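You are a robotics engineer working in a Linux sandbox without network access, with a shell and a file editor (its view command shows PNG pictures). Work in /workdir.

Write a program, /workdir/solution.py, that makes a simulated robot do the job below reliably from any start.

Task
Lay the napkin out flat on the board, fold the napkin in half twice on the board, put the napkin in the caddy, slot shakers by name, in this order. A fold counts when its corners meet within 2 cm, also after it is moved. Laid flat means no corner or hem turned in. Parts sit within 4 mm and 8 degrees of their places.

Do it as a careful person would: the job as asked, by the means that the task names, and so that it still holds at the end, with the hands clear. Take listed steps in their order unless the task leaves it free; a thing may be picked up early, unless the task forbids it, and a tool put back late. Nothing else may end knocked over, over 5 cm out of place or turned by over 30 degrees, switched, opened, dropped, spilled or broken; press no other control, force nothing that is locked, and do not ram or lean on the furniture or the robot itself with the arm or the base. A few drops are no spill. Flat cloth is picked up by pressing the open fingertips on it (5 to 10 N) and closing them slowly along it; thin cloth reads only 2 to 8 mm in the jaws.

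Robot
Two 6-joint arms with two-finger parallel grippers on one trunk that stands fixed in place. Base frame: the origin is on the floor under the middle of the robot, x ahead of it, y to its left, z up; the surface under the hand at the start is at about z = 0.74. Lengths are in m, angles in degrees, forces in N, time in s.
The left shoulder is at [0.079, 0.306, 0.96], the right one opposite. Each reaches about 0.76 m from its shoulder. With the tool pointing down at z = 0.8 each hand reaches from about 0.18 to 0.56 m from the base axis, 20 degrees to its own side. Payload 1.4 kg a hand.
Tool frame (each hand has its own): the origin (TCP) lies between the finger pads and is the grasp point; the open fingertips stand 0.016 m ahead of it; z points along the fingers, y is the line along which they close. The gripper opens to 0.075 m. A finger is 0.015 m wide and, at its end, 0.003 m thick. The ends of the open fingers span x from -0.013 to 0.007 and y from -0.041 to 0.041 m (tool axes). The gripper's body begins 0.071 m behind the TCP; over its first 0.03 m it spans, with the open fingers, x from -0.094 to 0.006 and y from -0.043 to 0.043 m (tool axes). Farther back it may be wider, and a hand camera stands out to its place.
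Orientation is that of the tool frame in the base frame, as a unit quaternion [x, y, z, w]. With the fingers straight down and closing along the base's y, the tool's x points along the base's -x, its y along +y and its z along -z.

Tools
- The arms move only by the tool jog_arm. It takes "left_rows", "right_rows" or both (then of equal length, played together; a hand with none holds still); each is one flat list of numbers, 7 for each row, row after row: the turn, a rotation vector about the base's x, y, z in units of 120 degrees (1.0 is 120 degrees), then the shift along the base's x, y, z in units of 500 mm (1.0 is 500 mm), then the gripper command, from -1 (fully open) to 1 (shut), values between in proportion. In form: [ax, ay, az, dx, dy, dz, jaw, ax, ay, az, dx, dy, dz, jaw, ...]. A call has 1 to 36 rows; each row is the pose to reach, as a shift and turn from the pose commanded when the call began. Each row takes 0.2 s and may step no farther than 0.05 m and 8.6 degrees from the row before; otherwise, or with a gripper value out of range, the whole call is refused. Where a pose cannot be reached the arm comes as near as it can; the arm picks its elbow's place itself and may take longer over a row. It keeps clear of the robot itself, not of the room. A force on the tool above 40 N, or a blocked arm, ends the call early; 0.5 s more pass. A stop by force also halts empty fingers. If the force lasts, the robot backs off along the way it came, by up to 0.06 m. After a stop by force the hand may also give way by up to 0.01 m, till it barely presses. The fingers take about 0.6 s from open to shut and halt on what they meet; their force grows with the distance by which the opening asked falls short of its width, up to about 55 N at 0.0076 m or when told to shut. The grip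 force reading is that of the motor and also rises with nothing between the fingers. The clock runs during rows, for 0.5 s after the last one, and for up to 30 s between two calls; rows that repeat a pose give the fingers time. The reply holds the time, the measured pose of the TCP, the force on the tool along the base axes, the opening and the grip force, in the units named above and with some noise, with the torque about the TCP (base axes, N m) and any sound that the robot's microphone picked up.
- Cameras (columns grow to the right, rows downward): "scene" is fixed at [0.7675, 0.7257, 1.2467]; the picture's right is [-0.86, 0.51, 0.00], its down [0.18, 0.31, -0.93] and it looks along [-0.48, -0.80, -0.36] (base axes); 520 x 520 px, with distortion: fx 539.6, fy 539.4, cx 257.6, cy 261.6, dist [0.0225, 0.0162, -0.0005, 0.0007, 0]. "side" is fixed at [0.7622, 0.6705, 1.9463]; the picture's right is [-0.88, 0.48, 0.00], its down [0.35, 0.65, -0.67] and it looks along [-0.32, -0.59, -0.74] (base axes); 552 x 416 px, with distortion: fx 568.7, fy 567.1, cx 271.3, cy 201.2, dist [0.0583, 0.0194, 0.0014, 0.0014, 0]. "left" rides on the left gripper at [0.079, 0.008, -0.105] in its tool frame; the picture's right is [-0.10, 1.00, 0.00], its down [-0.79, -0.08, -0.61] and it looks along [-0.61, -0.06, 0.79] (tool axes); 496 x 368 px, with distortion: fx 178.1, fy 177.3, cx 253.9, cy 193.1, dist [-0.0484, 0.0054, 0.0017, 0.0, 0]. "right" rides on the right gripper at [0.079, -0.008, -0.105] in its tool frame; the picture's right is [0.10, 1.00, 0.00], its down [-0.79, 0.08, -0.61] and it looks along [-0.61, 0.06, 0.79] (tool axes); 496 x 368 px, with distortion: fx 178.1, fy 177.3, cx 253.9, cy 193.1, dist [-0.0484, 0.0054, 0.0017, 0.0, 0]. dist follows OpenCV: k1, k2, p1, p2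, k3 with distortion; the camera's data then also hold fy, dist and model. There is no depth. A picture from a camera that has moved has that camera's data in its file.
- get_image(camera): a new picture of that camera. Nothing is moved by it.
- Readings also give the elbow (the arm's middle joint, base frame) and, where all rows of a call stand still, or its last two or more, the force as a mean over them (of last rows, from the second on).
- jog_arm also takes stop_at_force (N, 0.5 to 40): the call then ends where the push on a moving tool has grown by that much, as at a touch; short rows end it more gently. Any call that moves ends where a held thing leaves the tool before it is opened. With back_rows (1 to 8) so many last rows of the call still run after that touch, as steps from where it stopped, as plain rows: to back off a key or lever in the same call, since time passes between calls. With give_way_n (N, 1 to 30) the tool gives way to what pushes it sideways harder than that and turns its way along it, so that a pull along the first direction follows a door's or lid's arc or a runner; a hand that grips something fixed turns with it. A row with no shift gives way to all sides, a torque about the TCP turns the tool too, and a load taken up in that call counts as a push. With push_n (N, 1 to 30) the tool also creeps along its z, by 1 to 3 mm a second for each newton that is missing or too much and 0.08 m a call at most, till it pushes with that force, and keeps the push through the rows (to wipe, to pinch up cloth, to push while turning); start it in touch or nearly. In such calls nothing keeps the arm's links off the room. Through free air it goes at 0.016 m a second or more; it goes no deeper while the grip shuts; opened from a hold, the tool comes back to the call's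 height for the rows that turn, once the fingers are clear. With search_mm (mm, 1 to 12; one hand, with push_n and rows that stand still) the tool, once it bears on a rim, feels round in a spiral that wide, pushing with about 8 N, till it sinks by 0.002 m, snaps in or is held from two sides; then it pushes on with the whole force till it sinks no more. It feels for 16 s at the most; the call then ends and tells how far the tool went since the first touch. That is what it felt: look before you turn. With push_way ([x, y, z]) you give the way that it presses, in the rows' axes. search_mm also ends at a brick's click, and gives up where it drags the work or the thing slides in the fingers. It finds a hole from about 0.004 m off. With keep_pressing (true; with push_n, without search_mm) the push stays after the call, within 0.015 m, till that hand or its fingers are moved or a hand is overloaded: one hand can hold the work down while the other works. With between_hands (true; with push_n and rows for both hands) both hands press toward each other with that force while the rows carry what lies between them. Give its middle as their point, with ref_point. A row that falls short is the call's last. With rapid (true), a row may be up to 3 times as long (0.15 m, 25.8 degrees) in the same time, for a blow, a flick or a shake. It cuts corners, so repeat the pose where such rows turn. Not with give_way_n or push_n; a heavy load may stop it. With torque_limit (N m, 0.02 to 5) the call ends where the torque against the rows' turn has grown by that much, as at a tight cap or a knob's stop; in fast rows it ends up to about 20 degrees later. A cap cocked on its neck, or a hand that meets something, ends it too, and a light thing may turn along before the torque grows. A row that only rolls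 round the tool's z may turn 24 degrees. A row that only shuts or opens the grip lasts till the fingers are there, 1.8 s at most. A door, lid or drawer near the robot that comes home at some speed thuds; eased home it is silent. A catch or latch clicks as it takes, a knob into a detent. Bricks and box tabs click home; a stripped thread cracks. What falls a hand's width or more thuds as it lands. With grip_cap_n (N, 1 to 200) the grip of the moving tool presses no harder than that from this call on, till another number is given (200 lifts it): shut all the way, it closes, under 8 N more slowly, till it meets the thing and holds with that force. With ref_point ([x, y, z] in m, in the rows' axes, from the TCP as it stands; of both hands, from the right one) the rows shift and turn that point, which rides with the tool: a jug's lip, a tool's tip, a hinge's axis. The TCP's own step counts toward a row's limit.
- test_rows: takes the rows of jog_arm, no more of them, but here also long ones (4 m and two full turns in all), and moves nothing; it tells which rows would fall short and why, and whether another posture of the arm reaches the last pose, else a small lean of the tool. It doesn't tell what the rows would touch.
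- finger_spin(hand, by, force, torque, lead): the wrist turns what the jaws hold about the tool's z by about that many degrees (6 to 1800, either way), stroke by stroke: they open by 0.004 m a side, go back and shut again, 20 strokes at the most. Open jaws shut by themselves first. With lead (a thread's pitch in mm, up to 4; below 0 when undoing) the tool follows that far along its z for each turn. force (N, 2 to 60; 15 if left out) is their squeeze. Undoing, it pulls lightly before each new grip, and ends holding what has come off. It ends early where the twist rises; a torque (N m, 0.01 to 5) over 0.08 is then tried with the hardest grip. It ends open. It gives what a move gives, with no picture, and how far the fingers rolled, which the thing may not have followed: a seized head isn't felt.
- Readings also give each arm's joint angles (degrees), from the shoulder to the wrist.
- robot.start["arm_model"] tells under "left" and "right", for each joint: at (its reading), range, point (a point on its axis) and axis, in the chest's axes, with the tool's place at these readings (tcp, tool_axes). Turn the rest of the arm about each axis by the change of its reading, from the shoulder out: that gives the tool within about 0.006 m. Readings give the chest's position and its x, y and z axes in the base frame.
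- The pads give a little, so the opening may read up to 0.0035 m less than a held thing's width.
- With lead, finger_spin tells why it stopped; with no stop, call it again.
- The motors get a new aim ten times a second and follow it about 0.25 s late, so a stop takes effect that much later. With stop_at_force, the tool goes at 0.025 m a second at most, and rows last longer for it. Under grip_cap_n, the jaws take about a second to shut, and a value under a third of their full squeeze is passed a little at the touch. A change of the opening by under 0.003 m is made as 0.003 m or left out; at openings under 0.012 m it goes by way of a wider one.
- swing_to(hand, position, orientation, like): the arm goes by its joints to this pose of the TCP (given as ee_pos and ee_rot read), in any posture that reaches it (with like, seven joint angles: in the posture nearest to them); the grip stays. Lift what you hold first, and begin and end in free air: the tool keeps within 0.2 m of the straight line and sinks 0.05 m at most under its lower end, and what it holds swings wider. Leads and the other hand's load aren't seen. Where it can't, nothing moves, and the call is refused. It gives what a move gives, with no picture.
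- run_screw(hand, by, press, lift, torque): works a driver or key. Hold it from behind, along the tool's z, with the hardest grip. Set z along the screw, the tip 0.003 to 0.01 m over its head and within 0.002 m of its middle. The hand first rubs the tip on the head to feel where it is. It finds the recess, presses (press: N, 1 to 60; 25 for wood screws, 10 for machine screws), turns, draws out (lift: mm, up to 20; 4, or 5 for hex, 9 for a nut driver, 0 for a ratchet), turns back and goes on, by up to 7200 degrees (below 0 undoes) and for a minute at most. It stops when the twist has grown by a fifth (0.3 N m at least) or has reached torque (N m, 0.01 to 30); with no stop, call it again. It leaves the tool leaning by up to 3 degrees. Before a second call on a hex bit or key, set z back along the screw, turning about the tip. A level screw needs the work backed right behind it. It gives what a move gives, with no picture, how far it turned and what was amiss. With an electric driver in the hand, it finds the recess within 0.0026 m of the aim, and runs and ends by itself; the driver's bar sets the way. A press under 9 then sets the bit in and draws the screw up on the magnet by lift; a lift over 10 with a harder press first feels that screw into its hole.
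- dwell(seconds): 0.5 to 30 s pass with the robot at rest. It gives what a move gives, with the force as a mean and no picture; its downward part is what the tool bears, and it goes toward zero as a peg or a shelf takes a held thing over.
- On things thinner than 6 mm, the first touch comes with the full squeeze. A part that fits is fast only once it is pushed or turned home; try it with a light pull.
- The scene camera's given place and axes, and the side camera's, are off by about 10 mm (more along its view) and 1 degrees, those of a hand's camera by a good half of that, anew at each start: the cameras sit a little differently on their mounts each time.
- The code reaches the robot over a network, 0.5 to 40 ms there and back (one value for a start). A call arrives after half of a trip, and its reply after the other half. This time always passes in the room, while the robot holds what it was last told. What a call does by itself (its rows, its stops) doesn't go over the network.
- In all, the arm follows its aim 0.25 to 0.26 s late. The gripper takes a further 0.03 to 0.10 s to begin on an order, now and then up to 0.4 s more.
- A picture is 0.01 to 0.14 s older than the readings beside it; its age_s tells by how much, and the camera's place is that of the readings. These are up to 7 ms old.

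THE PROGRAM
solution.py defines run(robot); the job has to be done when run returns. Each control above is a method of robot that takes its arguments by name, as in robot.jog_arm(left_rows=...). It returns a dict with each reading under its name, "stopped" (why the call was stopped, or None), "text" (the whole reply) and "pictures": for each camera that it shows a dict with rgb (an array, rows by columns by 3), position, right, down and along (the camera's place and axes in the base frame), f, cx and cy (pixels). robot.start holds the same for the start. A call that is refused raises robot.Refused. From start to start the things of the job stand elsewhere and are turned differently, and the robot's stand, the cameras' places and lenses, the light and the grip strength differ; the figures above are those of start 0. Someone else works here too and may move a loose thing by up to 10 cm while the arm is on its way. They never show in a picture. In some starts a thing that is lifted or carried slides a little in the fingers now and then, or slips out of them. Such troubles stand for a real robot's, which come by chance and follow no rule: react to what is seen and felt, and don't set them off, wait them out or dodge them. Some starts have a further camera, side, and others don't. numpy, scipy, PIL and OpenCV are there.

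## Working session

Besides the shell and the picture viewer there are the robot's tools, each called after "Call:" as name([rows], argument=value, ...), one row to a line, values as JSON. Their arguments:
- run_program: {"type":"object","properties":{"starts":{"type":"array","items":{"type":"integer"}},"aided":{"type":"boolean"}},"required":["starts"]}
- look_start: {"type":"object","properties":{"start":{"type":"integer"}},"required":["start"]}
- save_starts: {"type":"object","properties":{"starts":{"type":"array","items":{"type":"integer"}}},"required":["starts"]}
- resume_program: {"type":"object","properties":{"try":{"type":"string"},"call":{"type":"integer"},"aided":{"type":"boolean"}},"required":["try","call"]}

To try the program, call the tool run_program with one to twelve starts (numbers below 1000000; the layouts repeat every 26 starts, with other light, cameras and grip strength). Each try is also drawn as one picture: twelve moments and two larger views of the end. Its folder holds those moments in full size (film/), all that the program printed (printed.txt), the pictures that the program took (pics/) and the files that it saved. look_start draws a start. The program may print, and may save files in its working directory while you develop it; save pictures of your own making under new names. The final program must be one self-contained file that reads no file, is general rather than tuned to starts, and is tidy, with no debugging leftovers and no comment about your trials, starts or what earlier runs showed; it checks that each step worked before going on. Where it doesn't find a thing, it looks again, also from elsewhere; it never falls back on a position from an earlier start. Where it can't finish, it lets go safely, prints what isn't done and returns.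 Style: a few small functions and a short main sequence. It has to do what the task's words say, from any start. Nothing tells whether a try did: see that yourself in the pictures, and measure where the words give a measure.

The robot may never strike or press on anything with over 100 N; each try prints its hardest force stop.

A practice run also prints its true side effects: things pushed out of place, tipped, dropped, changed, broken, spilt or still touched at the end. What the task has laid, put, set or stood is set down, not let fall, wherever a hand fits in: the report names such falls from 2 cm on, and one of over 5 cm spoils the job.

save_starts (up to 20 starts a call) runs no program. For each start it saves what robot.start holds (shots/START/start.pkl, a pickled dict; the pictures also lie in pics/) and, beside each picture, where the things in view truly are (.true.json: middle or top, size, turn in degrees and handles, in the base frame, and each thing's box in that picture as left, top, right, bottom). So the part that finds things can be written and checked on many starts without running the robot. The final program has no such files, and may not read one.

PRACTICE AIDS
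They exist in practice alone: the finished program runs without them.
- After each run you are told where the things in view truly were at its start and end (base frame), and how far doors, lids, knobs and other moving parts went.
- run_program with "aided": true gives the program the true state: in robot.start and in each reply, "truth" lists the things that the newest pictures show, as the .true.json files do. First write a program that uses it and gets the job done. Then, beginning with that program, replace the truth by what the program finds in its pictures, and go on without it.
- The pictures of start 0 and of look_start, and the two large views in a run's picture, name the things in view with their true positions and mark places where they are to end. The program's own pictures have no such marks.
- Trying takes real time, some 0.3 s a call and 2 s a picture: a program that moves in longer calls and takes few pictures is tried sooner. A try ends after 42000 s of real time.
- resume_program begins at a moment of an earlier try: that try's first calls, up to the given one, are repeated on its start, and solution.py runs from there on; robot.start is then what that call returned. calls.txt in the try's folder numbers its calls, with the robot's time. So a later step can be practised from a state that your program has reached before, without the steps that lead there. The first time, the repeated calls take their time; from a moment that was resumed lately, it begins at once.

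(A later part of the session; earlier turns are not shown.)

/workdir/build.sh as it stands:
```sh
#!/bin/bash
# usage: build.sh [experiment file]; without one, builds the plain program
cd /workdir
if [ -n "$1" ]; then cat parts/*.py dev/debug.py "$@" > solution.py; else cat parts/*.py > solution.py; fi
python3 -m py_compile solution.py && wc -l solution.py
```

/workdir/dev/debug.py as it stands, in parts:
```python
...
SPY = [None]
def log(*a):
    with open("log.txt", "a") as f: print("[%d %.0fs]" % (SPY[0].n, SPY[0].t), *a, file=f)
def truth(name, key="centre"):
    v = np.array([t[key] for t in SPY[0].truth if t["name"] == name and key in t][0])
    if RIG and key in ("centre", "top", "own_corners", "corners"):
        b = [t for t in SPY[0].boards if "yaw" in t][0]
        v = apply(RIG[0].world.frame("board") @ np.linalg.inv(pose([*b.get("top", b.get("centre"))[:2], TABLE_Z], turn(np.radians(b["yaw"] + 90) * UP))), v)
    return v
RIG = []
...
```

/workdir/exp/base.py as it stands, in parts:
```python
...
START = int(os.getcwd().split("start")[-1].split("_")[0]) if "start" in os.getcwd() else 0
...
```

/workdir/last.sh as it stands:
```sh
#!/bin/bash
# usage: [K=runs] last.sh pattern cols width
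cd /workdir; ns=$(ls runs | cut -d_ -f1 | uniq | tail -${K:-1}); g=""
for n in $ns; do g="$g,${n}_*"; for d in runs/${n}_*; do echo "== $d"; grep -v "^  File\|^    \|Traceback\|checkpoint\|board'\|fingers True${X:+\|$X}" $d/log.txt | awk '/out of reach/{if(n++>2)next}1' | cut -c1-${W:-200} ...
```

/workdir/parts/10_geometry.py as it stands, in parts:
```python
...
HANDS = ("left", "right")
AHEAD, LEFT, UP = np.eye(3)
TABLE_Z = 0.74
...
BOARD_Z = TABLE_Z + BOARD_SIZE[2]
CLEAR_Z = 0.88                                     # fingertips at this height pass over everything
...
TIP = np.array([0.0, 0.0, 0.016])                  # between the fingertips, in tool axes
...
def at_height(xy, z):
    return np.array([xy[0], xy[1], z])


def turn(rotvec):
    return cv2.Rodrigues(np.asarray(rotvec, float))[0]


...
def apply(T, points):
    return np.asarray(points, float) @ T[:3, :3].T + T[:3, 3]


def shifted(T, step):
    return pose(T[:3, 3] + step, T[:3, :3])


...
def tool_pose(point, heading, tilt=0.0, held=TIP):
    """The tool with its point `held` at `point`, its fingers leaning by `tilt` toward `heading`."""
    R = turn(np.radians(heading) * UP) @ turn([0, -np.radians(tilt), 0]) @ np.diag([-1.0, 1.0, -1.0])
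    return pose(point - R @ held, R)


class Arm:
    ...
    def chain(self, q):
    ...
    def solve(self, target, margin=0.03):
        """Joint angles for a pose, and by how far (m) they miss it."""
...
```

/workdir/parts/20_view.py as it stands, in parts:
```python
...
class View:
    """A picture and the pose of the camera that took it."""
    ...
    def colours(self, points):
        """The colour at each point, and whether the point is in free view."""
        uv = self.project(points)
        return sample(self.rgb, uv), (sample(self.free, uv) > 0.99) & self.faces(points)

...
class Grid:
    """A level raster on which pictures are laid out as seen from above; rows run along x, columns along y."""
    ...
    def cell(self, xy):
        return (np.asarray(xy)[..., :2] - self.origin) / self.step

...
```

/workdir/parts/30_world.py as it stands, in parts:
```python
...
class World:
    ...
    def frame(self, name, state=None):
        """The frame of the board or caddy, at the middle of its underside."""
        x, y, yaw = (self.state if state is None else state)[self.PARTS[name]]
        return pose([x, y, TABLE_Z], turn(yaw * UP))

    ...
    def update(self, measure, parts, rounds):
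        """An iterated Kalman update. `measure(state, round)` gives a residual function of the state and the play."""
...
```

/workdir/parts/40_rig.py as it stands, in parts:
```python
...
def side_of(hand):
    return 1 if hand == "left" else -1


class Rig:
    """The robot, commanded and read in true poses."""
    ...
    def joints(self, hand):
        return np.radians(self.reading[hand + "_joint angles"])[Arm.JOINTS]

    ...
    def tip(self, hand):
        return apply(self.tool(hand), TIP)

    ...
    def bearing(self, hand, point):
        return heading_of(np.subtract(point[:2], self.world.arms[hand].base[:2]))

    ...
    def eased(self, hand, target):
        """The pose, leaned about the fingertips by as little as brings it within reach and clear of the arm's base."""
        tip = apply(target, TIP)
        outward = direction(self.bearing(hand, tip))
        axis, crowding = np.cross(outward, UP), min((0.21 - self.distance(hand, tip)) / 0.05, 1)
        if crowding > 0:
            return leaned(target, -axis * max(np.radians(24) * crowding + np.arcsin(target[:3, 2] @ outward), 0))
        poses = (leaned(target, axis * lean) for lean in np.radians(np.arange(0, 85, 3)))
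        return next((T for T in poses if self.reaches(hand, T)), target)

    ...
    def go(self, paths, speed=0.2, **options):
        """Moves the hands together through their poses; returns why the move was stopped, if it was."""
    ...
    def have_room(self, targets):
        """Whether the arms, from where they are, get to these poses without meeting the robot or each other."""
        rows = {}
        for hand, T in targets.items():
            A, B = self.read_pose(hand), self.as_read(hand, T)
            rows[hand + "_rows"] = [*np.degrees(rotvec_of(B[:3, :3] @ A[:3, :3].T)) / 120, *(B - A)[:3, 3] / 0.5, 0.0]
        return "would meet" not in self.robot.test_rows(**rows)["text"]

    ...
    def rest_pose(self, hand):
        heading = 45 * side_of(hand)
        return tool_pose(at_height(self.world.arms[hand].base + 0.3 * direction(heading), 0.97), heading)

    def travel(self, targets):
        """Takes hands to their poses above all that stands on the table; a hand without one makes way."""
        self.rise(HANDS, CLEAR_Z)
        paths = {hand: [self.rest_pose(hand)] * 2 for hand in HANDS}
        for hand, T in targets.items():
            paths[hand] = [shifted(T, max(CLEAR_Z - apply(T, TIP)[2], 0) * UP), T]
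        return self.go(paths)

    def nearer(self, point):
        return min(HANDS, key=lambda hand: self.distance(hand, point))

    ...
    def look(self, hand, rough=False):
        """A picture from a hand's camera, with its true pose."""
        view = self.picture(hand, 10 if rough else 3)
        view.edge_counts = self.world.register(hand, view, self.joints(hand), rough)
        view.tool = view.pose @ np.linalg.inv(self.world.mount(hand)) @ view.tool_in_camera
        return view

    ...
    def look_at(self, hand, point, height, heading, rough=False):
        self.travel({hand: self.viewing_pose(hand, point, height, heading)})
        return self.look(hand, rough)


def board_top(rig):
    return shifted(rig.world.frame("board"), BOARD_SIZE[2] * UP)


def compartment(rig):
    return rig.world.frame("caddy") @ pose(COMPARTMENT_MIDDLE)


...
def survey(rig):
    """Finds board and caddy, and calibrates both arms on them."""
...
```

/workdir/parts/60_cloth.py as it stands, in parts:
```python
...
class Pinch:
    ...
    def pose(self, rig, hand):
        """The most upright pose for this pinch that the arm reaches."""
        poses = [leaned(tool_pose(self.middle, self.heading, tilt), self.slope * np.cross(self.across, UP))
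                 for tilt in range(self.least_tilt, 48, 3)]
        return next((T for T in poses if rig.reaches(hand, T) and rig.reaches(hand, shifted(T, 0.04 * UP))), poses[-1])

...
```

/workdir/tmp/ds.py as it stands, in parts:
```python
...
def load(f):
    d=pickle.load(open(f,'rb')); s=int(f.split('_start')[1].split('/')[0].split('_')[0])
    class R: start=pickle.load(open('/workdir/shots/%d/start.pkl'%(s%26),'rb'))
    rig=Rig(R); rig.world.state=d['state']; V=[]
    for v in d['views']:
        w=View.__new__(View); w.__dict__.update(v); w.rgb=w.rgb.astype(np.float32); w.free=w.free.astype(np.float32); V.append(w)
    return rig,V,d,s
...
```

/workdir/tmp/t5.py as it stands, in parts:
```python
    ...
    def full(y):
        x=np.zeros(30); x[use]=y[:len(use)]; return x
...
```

```bash
cd /workdir; python3 - <<'EOF'
s = open('parts/40_rig.py').read()
s = s.replace('''        if crowding > 0:
            return''', '''        if crowding > 0 and tip[2] < 0.92:
            return''')
s = s.replace('''        paths = {hand: [self.rest_pose(hand)] * 2 for hand in HANDS}
        for hand, T in targets.items():
            paths[hand] = [shifted(T, max(CLEAR_Z - apply(T, TIP)[2], 0) * UP), T]
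        return self.go(paths)
''', '''        paths = {}
        for hand in HANDS:
            T = targets.get(hand, self.rest_pose(hand))
            above = self.eased(hand, shifted(T, max(CLEAR_Z - apply(T, TIP)[2], 0) * UP))
            paths[hand] = [self.halfway(hand, above), above, T]
        return self.go(paths)

    def halfway(self, hand, target):
        """The pose halfway to the target, with the wrist turned the way that its joints allow."""
        arm = self.world.arms[hand]
        R = arm.chain((self.joints(hand) + arm.solve(target)[0]) / 2)[0][:3, :3]
        return pose((self.tip(hand) + apply(target, TIP)) / 2 - R @ TIP, R)
''')
open('parts/40_rig.py', 'w').write(s)
EOF
python3 - <<'EOF'
import json,glob,numpy as np
for k in range(26):
    T={}
    for f in glob.glob('/workdir/shots/%d/pics/*.true.json'%k):
        for t in json.load(open(f))["things"]:
            if "centre" in t: T[t["name"]]=t
    B=np.array(T["board"]["centre"]); S=[(n,t) for n,t in T.items() if n.endswith("shaker")]
    P=np.array([t["centre"] for n,t in S]); D=np.linalg.norm(P[:,None,:2]-P[:,:2],axis=2)+np.eye(len(P))
    print(k,B[:2],"caddy",T.get("caddy",{}).get("centre"),"min gap %.3f"%D.min(),"rel x",(P[:,0]-B[0]).min().round(2),(P[:,0]-B[0]).max().round(2),"y",(P[:,1]-B[1]).min().round(2),(P[:,1]-B[1]).max().round(2),"rL",np.hypot(P[:,0]-.06,P[:,1]-.3).round(2),[(n,t["centre"],t["yaw"],t["tilt"]) for n,t in S if t["tilt"]>5])
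EOF
cat > exp/h1.py <<'EOF'
def pack(v): return dict(v.__dict__, rgb=v.rgb.astype(np.float16), free=v.free.astype(np.uint8))
def experiment(robot):
    rig = Rig(robot); survey(rig); RIG[:] = [rig]; B = board_top(rig)[:3, 3]; out = dict(wide=[], close={}, slots=[])
    start_truth = robot.start["truth"]; SPY[0].truth = start_truth
    S = {t["name"]: truth(t["name"]) for t in start_truth if t["name"].endswith("shaker")}; out["truth"] = S; out["raw"] = start_truth
    rig.openings["left"] = 0.0
    for dx, h in ((-0.08, 30), (0.08, 0), (0.08, 60)):
        p = at_height(B + [dx, 0.32, 0], 0.8); out["wide"].append(pack(rig.look_at("left", p, 1.0, rig.bearing("left", p) / 2 + h - 20)))
    rig.openings["left"] = 0.06
    for name, c in S.items():
        T = rig.eased("left", tool_pose(at_height(c, 0.875), rig.bearing("left", c)))
        rig.travel({"left": T}); out["close"][name] = pack(rig.look("left"))
    hand = rig.nearer(compartment(rig)[:3, 3]); rig.openings[hand] = 0.0
    for dy, z in ((0.05, 0.92), (-0.05, 0.92), (0, 0.87)):
        p = apply(rig.world.frame("caddy"), [0.125, dy, 0.03]); out["slots"].append(pack(rig.look_at(hand, p, z, rig.bearing(hand, p) / 2)))
    out["state"] = rig.world.state; pickle.dump(out, open("data.pkl", "wb"))
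    if START == 7:
        for head, tilt in ((45, 0), (-135, 0), (-90, 0), (-90, 24)):
            rig.travel({"left": tool_pose([0.3, 0.15, 0.88], head, tilt)})
            log("platform", head, tilt, [x for x in np.arange(0.19, 0.29, 0.01).round(2) if rig.have_room({"left": tool_pose([x, 0.15, BOARD_Z], head, tilt)})][:1])
        for y in (-0.15, 0, 0.22):
            for tilt in (20, 24, 28):
                P = lambda w, z: {h: tool_pose([0.33, y + side_of(h) * w / 2, z], -90 * side_of(h), tilt) for h in HANDS}
                rig.travel(P(0.17, 0.88)); log("room", y, tilt, [w for w in (0.07, 0.09, 0.1, 0.11, 0.12, 0.13, 0.14) if rig.have_room(P(w, 0.8))][:1])
EOF
./build.sh exp/base.py exp/wrap.py exp/h1.py
```

```text
0 [ 0.41  -0.222] caddy [0.389, -0.57, 0.755] min gap 0.074 rel x -0.11 0.14 y 0.25 0.38 rL [0.53 0.32 0.42 0.4  0.35] []
1 [ 0.502 -0.015] caddy None min gap 0.075 rel x -0.11 0.15 y 0.26 0.37 rL [0.5  0.34 0.6  0.33 0.42] []
2 [0.515 0.082] caddy [0.489, -0.27, 0.755] min gap 0.091 rel x -0.2 0.11 y 0.26 0.37 rL [0.57 0.28 0.55 0.37 0.45] []
3 [ 0.463 -0.058] caddy [0.439, -0.42, 0.755] min gap 0.067 rel x -0.13 0.09 y 0.25 0.39 rL [0.49 0.3  0.45 0.29 0.36] []
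4 [ 0.344 -0.21 ] caddy [0.339, -0.57, 0.755] min gap 0.081 rel x -0.06 0.1 y 0.24 0.39 rL [0.45 0.26 0.4  0.34 0.37] []
5 [0.359 0.344] caddy [0.339, -0.02, 0.755] min gap 0.066 rel x -0.12 0.08 y 0.29 0.38 rL [0.5  0.46 0.56 0.39 0.49] []
6 [ 0.514 -0.116] caddy None min gap 0.076 rel x -0.15 0.11 y 0.28 0.39 rL [0.47 0.31 0.56 0.34 0.38] []
7 [ 0.409 -0.005] caddy [0.389, -0.37, 0.755] min gap 0.070 rel x -0.13 0.09 y 0.27 0.38 rL [0.42 0.23 0.45 0.29 0.36] []
8 [ 0.465 -0.06 ] caddy [0.439, -0.42, 0.755] min gap 0.076 rel x -0.18 0.12 y 0.27 0.37 rL [0.54 0.22 0.52 0.41 0.43] []
9 [0.441 0.137] caddy [0.439, -0.22, 0.755] min gap 0.081 rel x -0.13 0.06 y 0.25 0.39 rL [0.41 0.36 0.49 0.27 0.42] []
10 [ 0.408 -0.11 ] caddy [0.389, -0.47, 0.755] min gap 0.074 rel x -0.11 0.15 y 0.29 0.38 rL [0.42 0.24 0.5  0.27 0.37] []
11 [ 0.504 -0.099] caddy [0.489, -0.47, 0.755] min gap 0.089 rel x -0.11 0.15 y 0.25 0.38 rL [0.61 0.34 0.56 0.39 0.49] []
12 [ 0.509 -0.205] caddy None min gap 0.075 rel x -0.18 0.13 y 0.28 0.38 rL [0.61 0.32 0.6  0.46 0.44] []
13 [ 0.44 -0.26] caddy None min gap 0.084 rel x -0.15 0.17 y 0.28 0.38 rL [0.61 0.35 0.48 0.44 0.4 ] []
14 [0.402 0.197] caddy [0.389, -0.17, 0.755] min gap 0.072 rel x -0.14 0.07 y 0.26 0.38 rL [0.43 0.3  0.48 0.31 0.44] []
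15 [ 0.495 -0.008] caddy None min gap 0.088 rel x -0.18 0.13 y 0.27 0.38 rL [0.56 0.26 0.57 0.45 0.46] [('chili shaker', [0.318, 0.313, 0.758], 96.0, 90)]
16 [ 0.407 -0.004] caddy [0.389, -0.37, 0.755] min gap 0.073 rel x -0.16 0.05 y 0.27 0.38 rL [0.38 0.27 0.4  0.19 0.31] []
17 [ 0.508 -0.101] caddy [0.489, -0.47, 0.755] min gap 0.062 rel x -0.15 0.14 y 0.27 0.37 rL [0.61 0.3  0.48 0.39 0.42] []
18 [ 0.496 -0.01 ] caddy [0.489, -0.37, 0.755] min gap 0.062 rel x -0.12 0.1 y 0.24 0.39 rL [0.53 0.33 0.54 0.32 0.45] []
19 [0.459 0.045] caddy [0.439, -0.32, 0.755] min gap 0.071 rel x -0.15 0.15 y 0.27 0.38 rL [0.45 0.27 0.57 0.27 0.35] []
20 [ 0.465 -0.061] caddy [0.439, -0.42, 0.755] min gap 0.051 rel x -0.14 0.08 y 0.25 0.37 rL [0.47 0.36 0.48 0.29 0.42] []
21 [ 0.357 -0.068] caddy [0.339, -0.42, 0.755] min gap 0.073 rel x -0.15 0.15 y 0.28 0.38 rL [0.36 0.17 0.45 0.17 0.29] []
22 [ 0.457 -0.111] caddy [0.439, -0.47, 0.755] min gap 0.063 rel x -0.18 0.1 y 0.26 0.36 rL [0.5  0.36 0.5  0.25 0.42] []
23 [ 0.346 -0.262] caddy [0.339, -0.62, 0.755] min gap 0.063 rel x -0.1 0.08 y 0.28 0.38 rL [0.45 0.3  0.42 0.36 0.36] []
24 [ 0.408 -0.01 ] caddy [0.389, -0.37, 0.755] min gap 0.078 rel x -0.09 0.11 y 0.29 0.38 rL [0.45 0.31 0.46 0.26 0.38] []
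25 [ 0.462 -0.062] caddy [0.439, -0.42, 0.755] min gap 0.090 rel x -0.19 0.08 y 0.24 0.38 rL [0.5  0.22 0.45 0.34 0.41] []
1158 solution.py
```

Call:
run_program(starts=[7,15,12,5,2,23], aided=true)

```text
start 7: the program ran to its end; ended at 71 s after 155 calls; force stops 0; side effects: none; picture: runs/093_start7/film.png
truly, at the start (base frame, m): napkin middle [0.411, 0.031, 0.775], its own corners [[0.547, -0.047, 0.777], [0.526, 0.146, 0.763], [0.293, 0.042, 0.763], [0.308, -0.086, 0.763]], 43% lying open; board top [0.409, -0.005, 0.762], turned -90.0 degrees; caddy top [0.353, -0.37, 0.746], turned -90.0 degrees; cheese shaker middle [0.482, 0.283, 0.788], turned 172.0 degrees; chili shaker middle [0.281, 0.364, 0.788], turned -1.0 degrees; basil shaker middle [0.501, 0.37, 0.788], turned 93.0 degrees; garlic shaker middle [0.351, 0.264, 0.788], turned 51.0 degrees; fennel shaker middle [0.422, 0.32, 0.788], turned 15.0 degrees; board middle [0.409, -0.005, 0.751], turned -90.0 degrees; shaker stand middle [0.411, 0.341, 0.753], turned -86.0 degrees; caddy middle [0.389, -0.37, 0.755], turned -90.0 degrees
truly, at the end (base frame, m): napkin middle [0.411, 0.031, 0.775], its own corners [[0.547, -0.047, 0.777], [0.526, 0.146, 0.763], [0.293, 0.042, 0.763], [0.308, -0.086, 0.763]], 43% lying open; board top [0.409, -0.005, 0.762], turned -90.0 degrees; caddy top [0.353, -0.37, 0.746], turned -90.0 degrees; cheese shaker middle [0.482, 0.283, 0.788], turned 172.0 degrees; chili shaker middle [0.281, 0.364, 0.788], turned -1.0 degrees; basil shaker middle [0.501, 0.37, 0.788], turned 93.0 degrees; garlic shaker middle [0.351, 0.264, 0.788], turned 51.0 degrees; fennel shaker middle [0.422, 0.32, 0.788], turned 15.0 degrees; shaker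 stand middle [0.411, 0.341, 0.753], turned -86.0 degrees; board middle [0.409, -0.005, 0.751], turned -90.0 degrees

start 15: the program ran to its end; ended at 42 s after 38 calls; force stops 0; side effects: none; picture: runs/093_start15/film.png
truly, at the start (base frame, m): napkin middle [0.487, -0.009, 0.775], its own corners [[0.624, -0.089, 0.776], [0.603, 0.104, 0.763], [0.373, 0.0, 0.763], [0.378, -0.126, 0.763]], 45% lying open; board top [0.495, -0.008, 0.762], turned -91.0 degrees; caddy top [0.453, -0.37, 0.746], turned -90.0 degrees; cheese shaker middle [0.62, 0.263, 0.788], turned 12.0 degrees; chili shaker middle [0.318, 0.313, 0.758], turned 96.0 degrees; basil shaker middle [0.629, 0.351, 0.788], turned 157.0 degrees; garlic shaker middle [0.513, 0.264, 0.788], turned 108.0 degrees; fennel shaker middle [0.513, 0.37, 0.788], turned 135.0 degrees; board middle [0.495, -0.008, 0.751], turned -91.0 degrees; shaker stand middle [0.517, 0.321, 0.753], turned -81.0 degrees
truly, at the end (base frame, m): napkin middle [0.487, -0.009, 0.775], its own corners [[0.624, -0.089, 0.776], [0.603, 0.104, 0.763], [0.373, 0.0, 0.763], [0.378, -0.126, 0.763]], 45% lying open; board top [0.495, -0.008, 0.762], turned -91.0 degrees; caddy top [0.453, -0.37, 0.746], turned -90.0 degrees; cheese shaker middle [0.62, 0.263, 0.788], turned 12.0 degrees; chili shaker middle [0.318, 0.313, 0.758], turned 96.0 degrees; basil shaker middle [0.629, 0.351, 0.788], turned 157.0 degrees; garlic shaker middle [0.513, 0.264, 0.788], turned 108.0 degrees; fennel shaker middle [0.513, 0.37, 0.788], turned 135.0 degrees; caddy middle [0.489, -0.37, 0.755], turned -90.0 degrees; shaker stand middle [0.517, 0.321, 0.753], turned -81.0 degrees; board middle [0.495, -0.008,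 0.751], turned -91.0 degrees

start 12: the program ran to its end; ended at 43 s after 36 calls; force stops 0; side effects: none; picture: runs/093_start12/film.png
truly, at the start (base frame, m): napkin middle [0.54, -0.223, 0.775], its own corners [[0.684, -0.269, 0.776], [0.621, -0.086, 0.763], [0.422, -0.236, 0.763], [0.463, -0.364, 0.763]], 44% lying open; board top [0.509, -0.205, 0.762], turned -90.0 degrees; caddy top [0.453, -0.57, 0.746], turned -90.0 degrees; cheese shaker middle [0.634, 0.085, 0.788], turned 60.0 degrees; chili shaker middle [0.331, 0.137, 0.778], turned -65.0 degrees; basil shaker middle [0.643, 0.159, 0.788], turned -4.0 degrees; garlic shaker middle [0.459, 0.07, 0.788], turned 27.0 degrees; fennel shaker middle [0.48, 0.173, 0.788], turned 136.0 degrees; board middle [0.509, -0.205, 0.751], turned -90.0 degrees; shaker stand middle [0.537, 0.142, 0.753], turned -86.0 degrees
truly, at the end (base frame, m): napkin middle [0.54, -0.223, 0.775], its own corners [[0.684, -0.269, 0.776], [0.621, -0.086, 0.763], [0.422, -0.236, 0.763], [0.463, -0.364, 0.763]], 44% lying open; board top [0.509, -0.205, 0.762], turned -90.0 degrees; caddy top [0.453, -0.57, 0.746], turned -90.0 degrees; cheese shaker middle [0.634, 0.085, 0.788], turned 60.0 degrees; chili shaker middle [0.331, 0.137, 0.778], turned -65.0 degrees; basil shaker middle [0.643, 0.159, 0.788], turned -4.0 degrees; garlic shaker middle [0.459, 0.07, 0.788], turned 27.0 degrees; fennel shaker middle [0.48, 0.173, 0.788], turned 136.0 degrees; caddy middle [0.489, -0.57, 0.755], turned -90.0 degrees; board middle [0.509, -0.205, 0.751], turned -90.0 degrees

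start 5: the program ran to its end; ended at 48 s after 37 calls; force stops 0; side effects: none; picture: runs/093_start5/film.png
truly, at the start (base frame, m): napkin middle [0.366, 0.384, 0.776], its own corners [[0.508, 0.328, 0.775], [0.465, 0.517, 0.763], [0.239, 0.374, 0.763], [0.28, 0.25, 0.763]], 43% lying open; board top [0.359, 0.344, 0.762], turned -87.0 degrees; caddy top [0.303, -0.02, 0.746], turned -90.0 degrees; cheese shaker middle [0.437, 0.629, 0.788], turned -135.0 degrees; chili shaker middle [0.246, 0.72, 0.788], turned -86.0 degrees; basil shaker middle [0.443, 0.71, 0.788], turned 69.0 degrees; garlic shaker middle [0.234, 0.647, 0.788], turned -176.0 degrees; fennel shaker middle [0.312, 0.719, 0.788], turned 149.0 degrees; caddy middle [0.339, -0.02, 0.755], turned -90.0 degrees; board middle [0.359, 0.344, 0.751], turned -87.0 degrees; shaker stand middle [0.344, 0.686, 0.753], turned -86.0 degrees
truly, at the end (base frame, m): napkin middle [0.366, 0.384, 0.776], its own corners [[0.508, 0.328, 0.775], [0.465, 0.517, 0.763], [0.239, 0.374, 0.763], [0.28, 0.25, 0.763]], 43% lying open; board top [0.359, 0.344, 0.762], turned -87.0 degrees; caddy top [0.303, -0.02, 0.746], turned -90.0 degrees; cheese shaker middle [0.437, 0.629, 0.788], turned -135.0 degrees; chili shaker middle [0.246, 0.72, 0.788], turned -86.0 degrees; basil shaker middle [0.443, 0.71, 0.788], turned 69.0 degrees; garlic shaker middle [0.234, 0.647, 0.788], turned -176.0 degrees; fennel shaker middle [0.312, 0.719, 0.788], turned 149.0 degrees; caddy middle [0.339, -0.02, 0.755], turned -90.0 degrees; board middle [0.359, 0.344, 0.751], turned -87.0 degrees; shaker stand middle [0.344, 0.686, 0.753], turned -86.0 degrees

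start 2: the program ran to its end; ended at 46 s after 37 calls; force stops 0; side effects: none; picture: runs/093_start2/film.png
truly, at the start (base frame, m): napkin middle [0.481, 0.127, 0.775], its own corners [[0.637, 0.095, 0.763], [0.554, 0.27, 0.763], [0.365, 0.101, 0.765], [0.424, -0.023, 0.763]], 45% lying open; board top [0.515, 0.082, 0.762], turned -90.0 degrees; caddy top [0.453, -0.27, 0.746], turned -90.0 degrees; cheese shaker middle [0.625, 0.342, 0.788], turned 95.0 degrees; chili shaker middle [0.319, 0.401, 0.778], turned -155.0 degrees; basil shaker middle [0.598, 0.429, 0.788], turned 10.0 degrees; garlic shaker middle [0.419, 0.372, 0.788], turned -5.0 degrees; fennel shaker middle [0.486, 0.45, 0.788], turned 114.0 degrees; board middle [0.515, 0.082, 0.751], turned -90.0 degrees; caddy middle [0.489, -0.27, 0.755], turned -90.0 degrees; shaker stand middle [0.518, 0.405, 0.753], turned -88.0 degrees
truly, at the end (base frame, m): napkin middle [0.481, 0.127, 0.775], its own corners [[0.637, 0.095, 0.763], [0.554, 0.27, 0.763], [0.365, 0.101, 0.765], [0.424, -0.023, 0.763]], 45% lying open; board top [0.515, 0.082, 0.762], turned -90.0 degrees; caddy top [0.453, -0.27, 0.746], turned -90.0 degrees; cheese shaker middle [0.625, 0.342, 0.788], turned 95.0 degrees; chili shaker middle [0.319, 0.401, 0.778], turned -155.0 degrees; basil shaker middle [0.598, 0.429, 0.788], turned 10.0 degrees; garlic shaker middle [0.419, 0.372, 0.788], turned -5.0 degrees; fennel shaker middle [0.486, 0.45, 0.788], turned 114.0 degrees; caddy middle [0.489, -0.27, 0.755], turned -90.0 degrees; shaker stand middle [0.518, 0.405, 0.753], turned -88.0 degrees; board middle [0.515, 0.082, 0.751], turned -90.0 degrees

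start 23: the program ran to its end; ended at 44 s after 37 calls; force stops 0; side effects: none; picture: runs/093_start23/film.png
truly, at the start (base frame, m): napkin middle [0.338, -0.255, 0.775], its own corners [[0.468, -0.34, 0.776], [0.452, -0.145, 0.763], [0.223, -0.241, 0.763], [0.226, -0.37, 0.763]], 43% lying open; board top [0.346, -0.262, 0.762], turned -90.0 degrees; caddy top [0.303, -0.62, 0.746], turned -90.0 degrees; cheese shaker middle [0.412, 0.017, 0.788], turned 111.0 degrees; chili shaker middle [0.247, 0.064, 0.788], turned -58.0 degrees; basil shaker middle [0.423, 0.079, 0.788], turned -49.0 degrees; garlic shaker middle [0.302, 0.03, 0.788], turned -96.0 degrees; fennel shaker middle [0.365, 0.114, 0.788], turned 113.0 degrees; shaker stand middle [0.376, 0.062, 0.753], turned -96.0 degrees; board middle [0.346, -0.262, 0.751], turned -90.0 degrees; caddy middle [0.339, -0.62, 0.755], turned -90.0 degrees
truly, at the end (base frame, m): napkin middle [0.338, -0.255, 0.775], its own corners [[0.468, -0.34, 0.776], [0.452, -0.145, 0.763], [0.223, -0.241, 0.763], [0.226, -0.37, 0.763]], 43% lying open; board top [0.346, -0.262, 0.762], turned -90.0 degrees; caddy top [0.303, -0.62, 0.746], turned -90.0 degrees; cheese shaker middle [0.412, 0.017, 0.788], turned 111.0 degrees; chili shaker middle [0.247, 0.064, 0.788], turned -58.0 degrees; basil shaker middle [0.423, 0.079, 0.788], turned -49.0 degrees; garlic shaker middle [0.302, 0.03, 0.788], turned -96.0 degrees; fennel shaker middle [0.365, 0.114, 0.788], turned 113.0 degrees; caddy middle [0.339, -0.62, 0.755], turned -90.0 degrees; board middle [0.346, -0.262, 0.751], turned -90.0 degrees
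```

```bash
cd /workdir; ./last.sh; python3 - <<'EOF'
import pickle,glob,cv2,numpy as np
rows=[]
for d in sorted(glob.glob('runs/093_*')):
    o=pickle.load(open(d+'/data.pkl','rb'))
    V=[o["wide"][1]]+list(o["close"].values())[1::2]+o["slots"][2:]
    rows.append(np.hstack([np.clip(v["rgb"].astype(np.float32),0,255).astype(np.uint8)[20:270,60:440,::-1] for v in V]))
cv2.imwrite('tmp/m.png',np.vstack(rows))
EOF
```

```text
== runs/093_start12
== runs/093_start15
== runs/093_start2
== runs/093_start23
== runs/093_start5
== runs/093_start7
[54 51s] left hand would fall short row 1 (row 1: the arm would meet the robot's body; short by 0.05 m and 0.0 degrees; no clear posture reaches the last pose from here; it does with the tool turned b
[55 51s] left hand would fall short row 1 (row 1: the arm would meet the robot's body; short by 0.045 m and 0.0 degrees; no clear posture reaches the last pose from here; it does with the tool turned 
[56 51s] left hand would fall short row 1 (row 1: the arm would meet the robot's body; short by 0.041 m and 0.0 degrees; no clear posture reaches the last pose from here; it does with the tool turned 
[57 51s] left hand would fall short row 1 (row 1: the arm would meet the robot's body; short by 0.037 m and 0.0 degrees; no clear posture reaches the last pose from here; it does with the tool turned 
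[58 51s] left hand would fall short row 1 (row 1: the arm would meet the robot's body; short by 0.028 m and 0.0 degrees; no clear posture reaches the last pose from here; it does with the tool turned 
[60 51s] platform -135 0 [np.float64(0.27)]
[62 53s] left hand would fall short row 1 (row 1: the arm would meet the robot's body; short by 0.045 m and 0.0 degrees; no clear posture reaches the last pose from here)
[63 53s] left hand would fall short row 1 (row 1: the arm would meet the robot's body; short by 0.034 m and 0.0 degrees; no clear posture reaches the last pose from here; it does with the tool turned 
[64 53s] left hand would fall short row 1 (row 1: the arm would meet the robot's body; short by 0.02 m and 0.0 degrees; no clear posture reaches the last pose from here; it does with the tool turned b
[65 53s] left hand would fall short row 1 (row 1: the arm would meet the robot's body; short by 0.003 m and 0.0 degrees; no clear posture reaches the last pose from here; it does with the tool turned 
[71 53s] platform -90 0 [np.float64(0.23)]
[73 55s] left hand would fall short row 1 (row 1: the arm would meet the robot's body; short by 0.045 m and 0.0 degrees; no clear posture reaches the last pose from here)
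[74 55s] left hand would fall short row 1 (row 1: the arm would meet the robot's body; short by 0.032 m and 0.0 degrees; no clear posture reaches the last pose from here; it does with the tool turned 
[75 55s] left hand would fall short row 1 (row 1: the arm would meet the robot's body; short by 0.017 m and 0.0 degrees; no clear posture reaches the last pose from here; it does with the tool turned 
[82 55s] platform -90 24 [np.float64(0.22)]
[84 59s] left hand would fall short row 1 (row 1: the arm would meet the other arm; short by 0.028 m and 0.0 degrees; no clear posture reaches the last pose from here; it does with the tool turned by 
[84 59s] right hand would fall short row 1 (row 1: the arm would meet the other arm; short by 0.024 m and 0.0 degrees; another posture of the arm reaches the last pose)
[90 59s] room -0.15 20 [0.09]
[98 60s] room -0.15 24 [0.07]
[106 61s] room -0.15 28 [0.07]
[108 63s] left hand would fall short row 1 (row 1: the arm would meet the other arm; short by 0.038 m and 0.0 degrees; another posture of the arm reaches the last pose)
[108 63s] right hand would fall short row 1 (row 1: the arm would meet the other arm; short by 0.037 m and 0.0 degrees; no clear posture reaches the last pose from here; it does with the tool turned b
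[109 63s] left hand would fall short row 1 (row 1: the arm would meet the other arm; short by 0.036 m and 0.0 degrees; another posture of the arm reaches the last pose)
[109 63s] right hand would fall short row 1 (row 1: the arm would meet the other arm; short by 0.034 m and 0.0 degrees; another posture of the arm reaches the last pose)
[110 63s] left hand would fall short row 1 (row 1: the arm would meet the other arm; short by 0.03 m and 0.0 degrees; another posture of the arm reaches the last pose)
[110 63s] right hand would fall short row 1 (row 1: the arm would meet the other arm; short by 0.022 m and 0.0 degrees; another posture of the arm reaches the last pose)
[111 63s] left hand would fall short row 1 (row 1: the arm would meet the other arm; short by 0.021 m and 0.0 degrees; another posture of the arm reaches the last pose)
[111 63s] right hand would fall short row 1 (row 1: the arm would meet the other arm; short by 0.008 m and 0.0 degrees; another posture of the arm reaches the last pose)
[112 63s] left hand would fall short row 1 (row 1: the arm would meet the other arm; short by 0.008 m and 0.0 degrees; another posture of the arm reaches the last pose)
[114 63s] room 0 20 [0.13]
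[116 64s] left hand would fall short row 1 (row 1: the arm would meet the other arm; short by 0.013 m and 0.0 degrees; another posture of the arm reaches the last pose)
[116 64s] right hand would fall short row 1 (row 1: the arm would meet the other arm; short by 0.013 m and 0.0 degrees; another posture of the arm reaches the last pose)
[117 64s] left hand would fall short row 1 (row 1: the arm would meet the other arm; short by 0.007 m and 0.0 degrees; another posture of the arm reaches the last pose)
[122 64s] room 0 24 [0.1]
[130 65s] room 0 28 [0.07]
[132 67s] left hand would fall short row 1 (row 1: the arm would meet the other arm; short by 0.017 m and 0.0 degrees; another posture of the arm reaches the last pose)
[132 67s] right hand would fall short row 1 (row 1: the arm would meet the other arm; short by 0.011 m and 0.0 degrees; no clear posture reaches the last pose from here; it does with the tool turned b
[138 67s] room 0.22 20 [0.09]
[146 69s] room 0.22 24 [0.07]
[155 70s] room 0.22 28 [0.07]
grep: runs/093_start12/log.txt: No such file or directory
grep: runs/093_start15/log.txt: No such file or directory
grep: runs/093_start2/log.txt: No such file or directory
grep: runs/093_start23/log.txt: No such file or directory
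grep: runs/093_start5/log.txt: No such file or directory
```

View /workdir/tmp/m.png

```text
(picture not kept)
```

```bash
cd /workdir; grep -h "platform\|room" runs/093_start7/log.txt | grep -v "would" | cut -c1-80 | head -4; cat > tmp/hd.py <<'EOF'
import pickle,glob,cv2,numpy as np,sys
exec("".join(open(f).read() for f in sorted(glob.glob('/workdir/parts/*.py'))))
np.set_printoptions(suppress=True, linewidth=200, precision=1)
def unpack(d):
    v=View.__new__(View); v.__dict__.update(d); v.rgb=v.rgb.astype(np.float32); v.free=v.free.astype(np.float32); return v
def load(pat):
    for d in sorted(glob.glob('/workdir/runs/'+pat)):
        o=pickle.load(open(d+'/data.pkl','rb')); o["name"]=d.split("start")[-1]
        o["wide"]=[unpack(v) for v in o["wide"]]; o["slots"]=[unpack(v) for v in o["slots"]]; o["close"]={k:unpack(v) for k,v in o["close"].items()}
        x,y,a=o["state"][43:46]; o["caddy"]=pose([x,y,TABLE_Z],turn(a*UP)); yield o
def u8(im): return np.clip(im,0,255).astype(np.uint8)[...,::-1].copy()
EOF
python3 - <<'EOF'
exec(open('/workdir/tmp/hd.py').read())
rows=[]
for o in load('093_*'):
    if o["name"] not in ("7","15","23"): continue
    ims=[]
    for v in o["slots"][::2]:
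        g=Grid((0.125,0),(0.1,0.28),0.0004); P=apply(o["caddy"],np.dstack([g.xy,np.full(g.shape,0.03)]))
        im=u8(v.colours(P)[0]*1.5)
        for y in np.arange(-0.1,0.101,0.05): cv2.drawMarker(im,tuple(int(k) for k in g.cell([0.135,y])[::-1]),(0,255,0),0,10)
        ims.append(im[::-1,::-1])
    rows.append(np.hstack(ims))
    if o["name"]=="15": v=o["close"]["chili shaker"]; lying=cv2.resize(u8(v.rgb[70:170,215:300]*1.5),None,fx=7.53,fy=7.53,interpolation=cv2.INTER_CUBIC); print(v.place, o["truth"]["chili shaker"]*1000)
M=np.vstack(rows); cv2.imwrite('tmp/m.png',np.hstack([M,cv2.resize(lying,(lying.shape[1],M.shape[0]))]))
EOF
```

```text
[49 45s] platform 45 0 [np.float64(0.21)]
[60 51s] platform -135 0 [np.float64(0.27)]
[71 53s] platform -90 0 [np.float64(0.23)]
[82 55s] platform -90 24 [np.float64(0.22)]
[0.3 0.3 1. ] [345.5 316.8 758. ]
```

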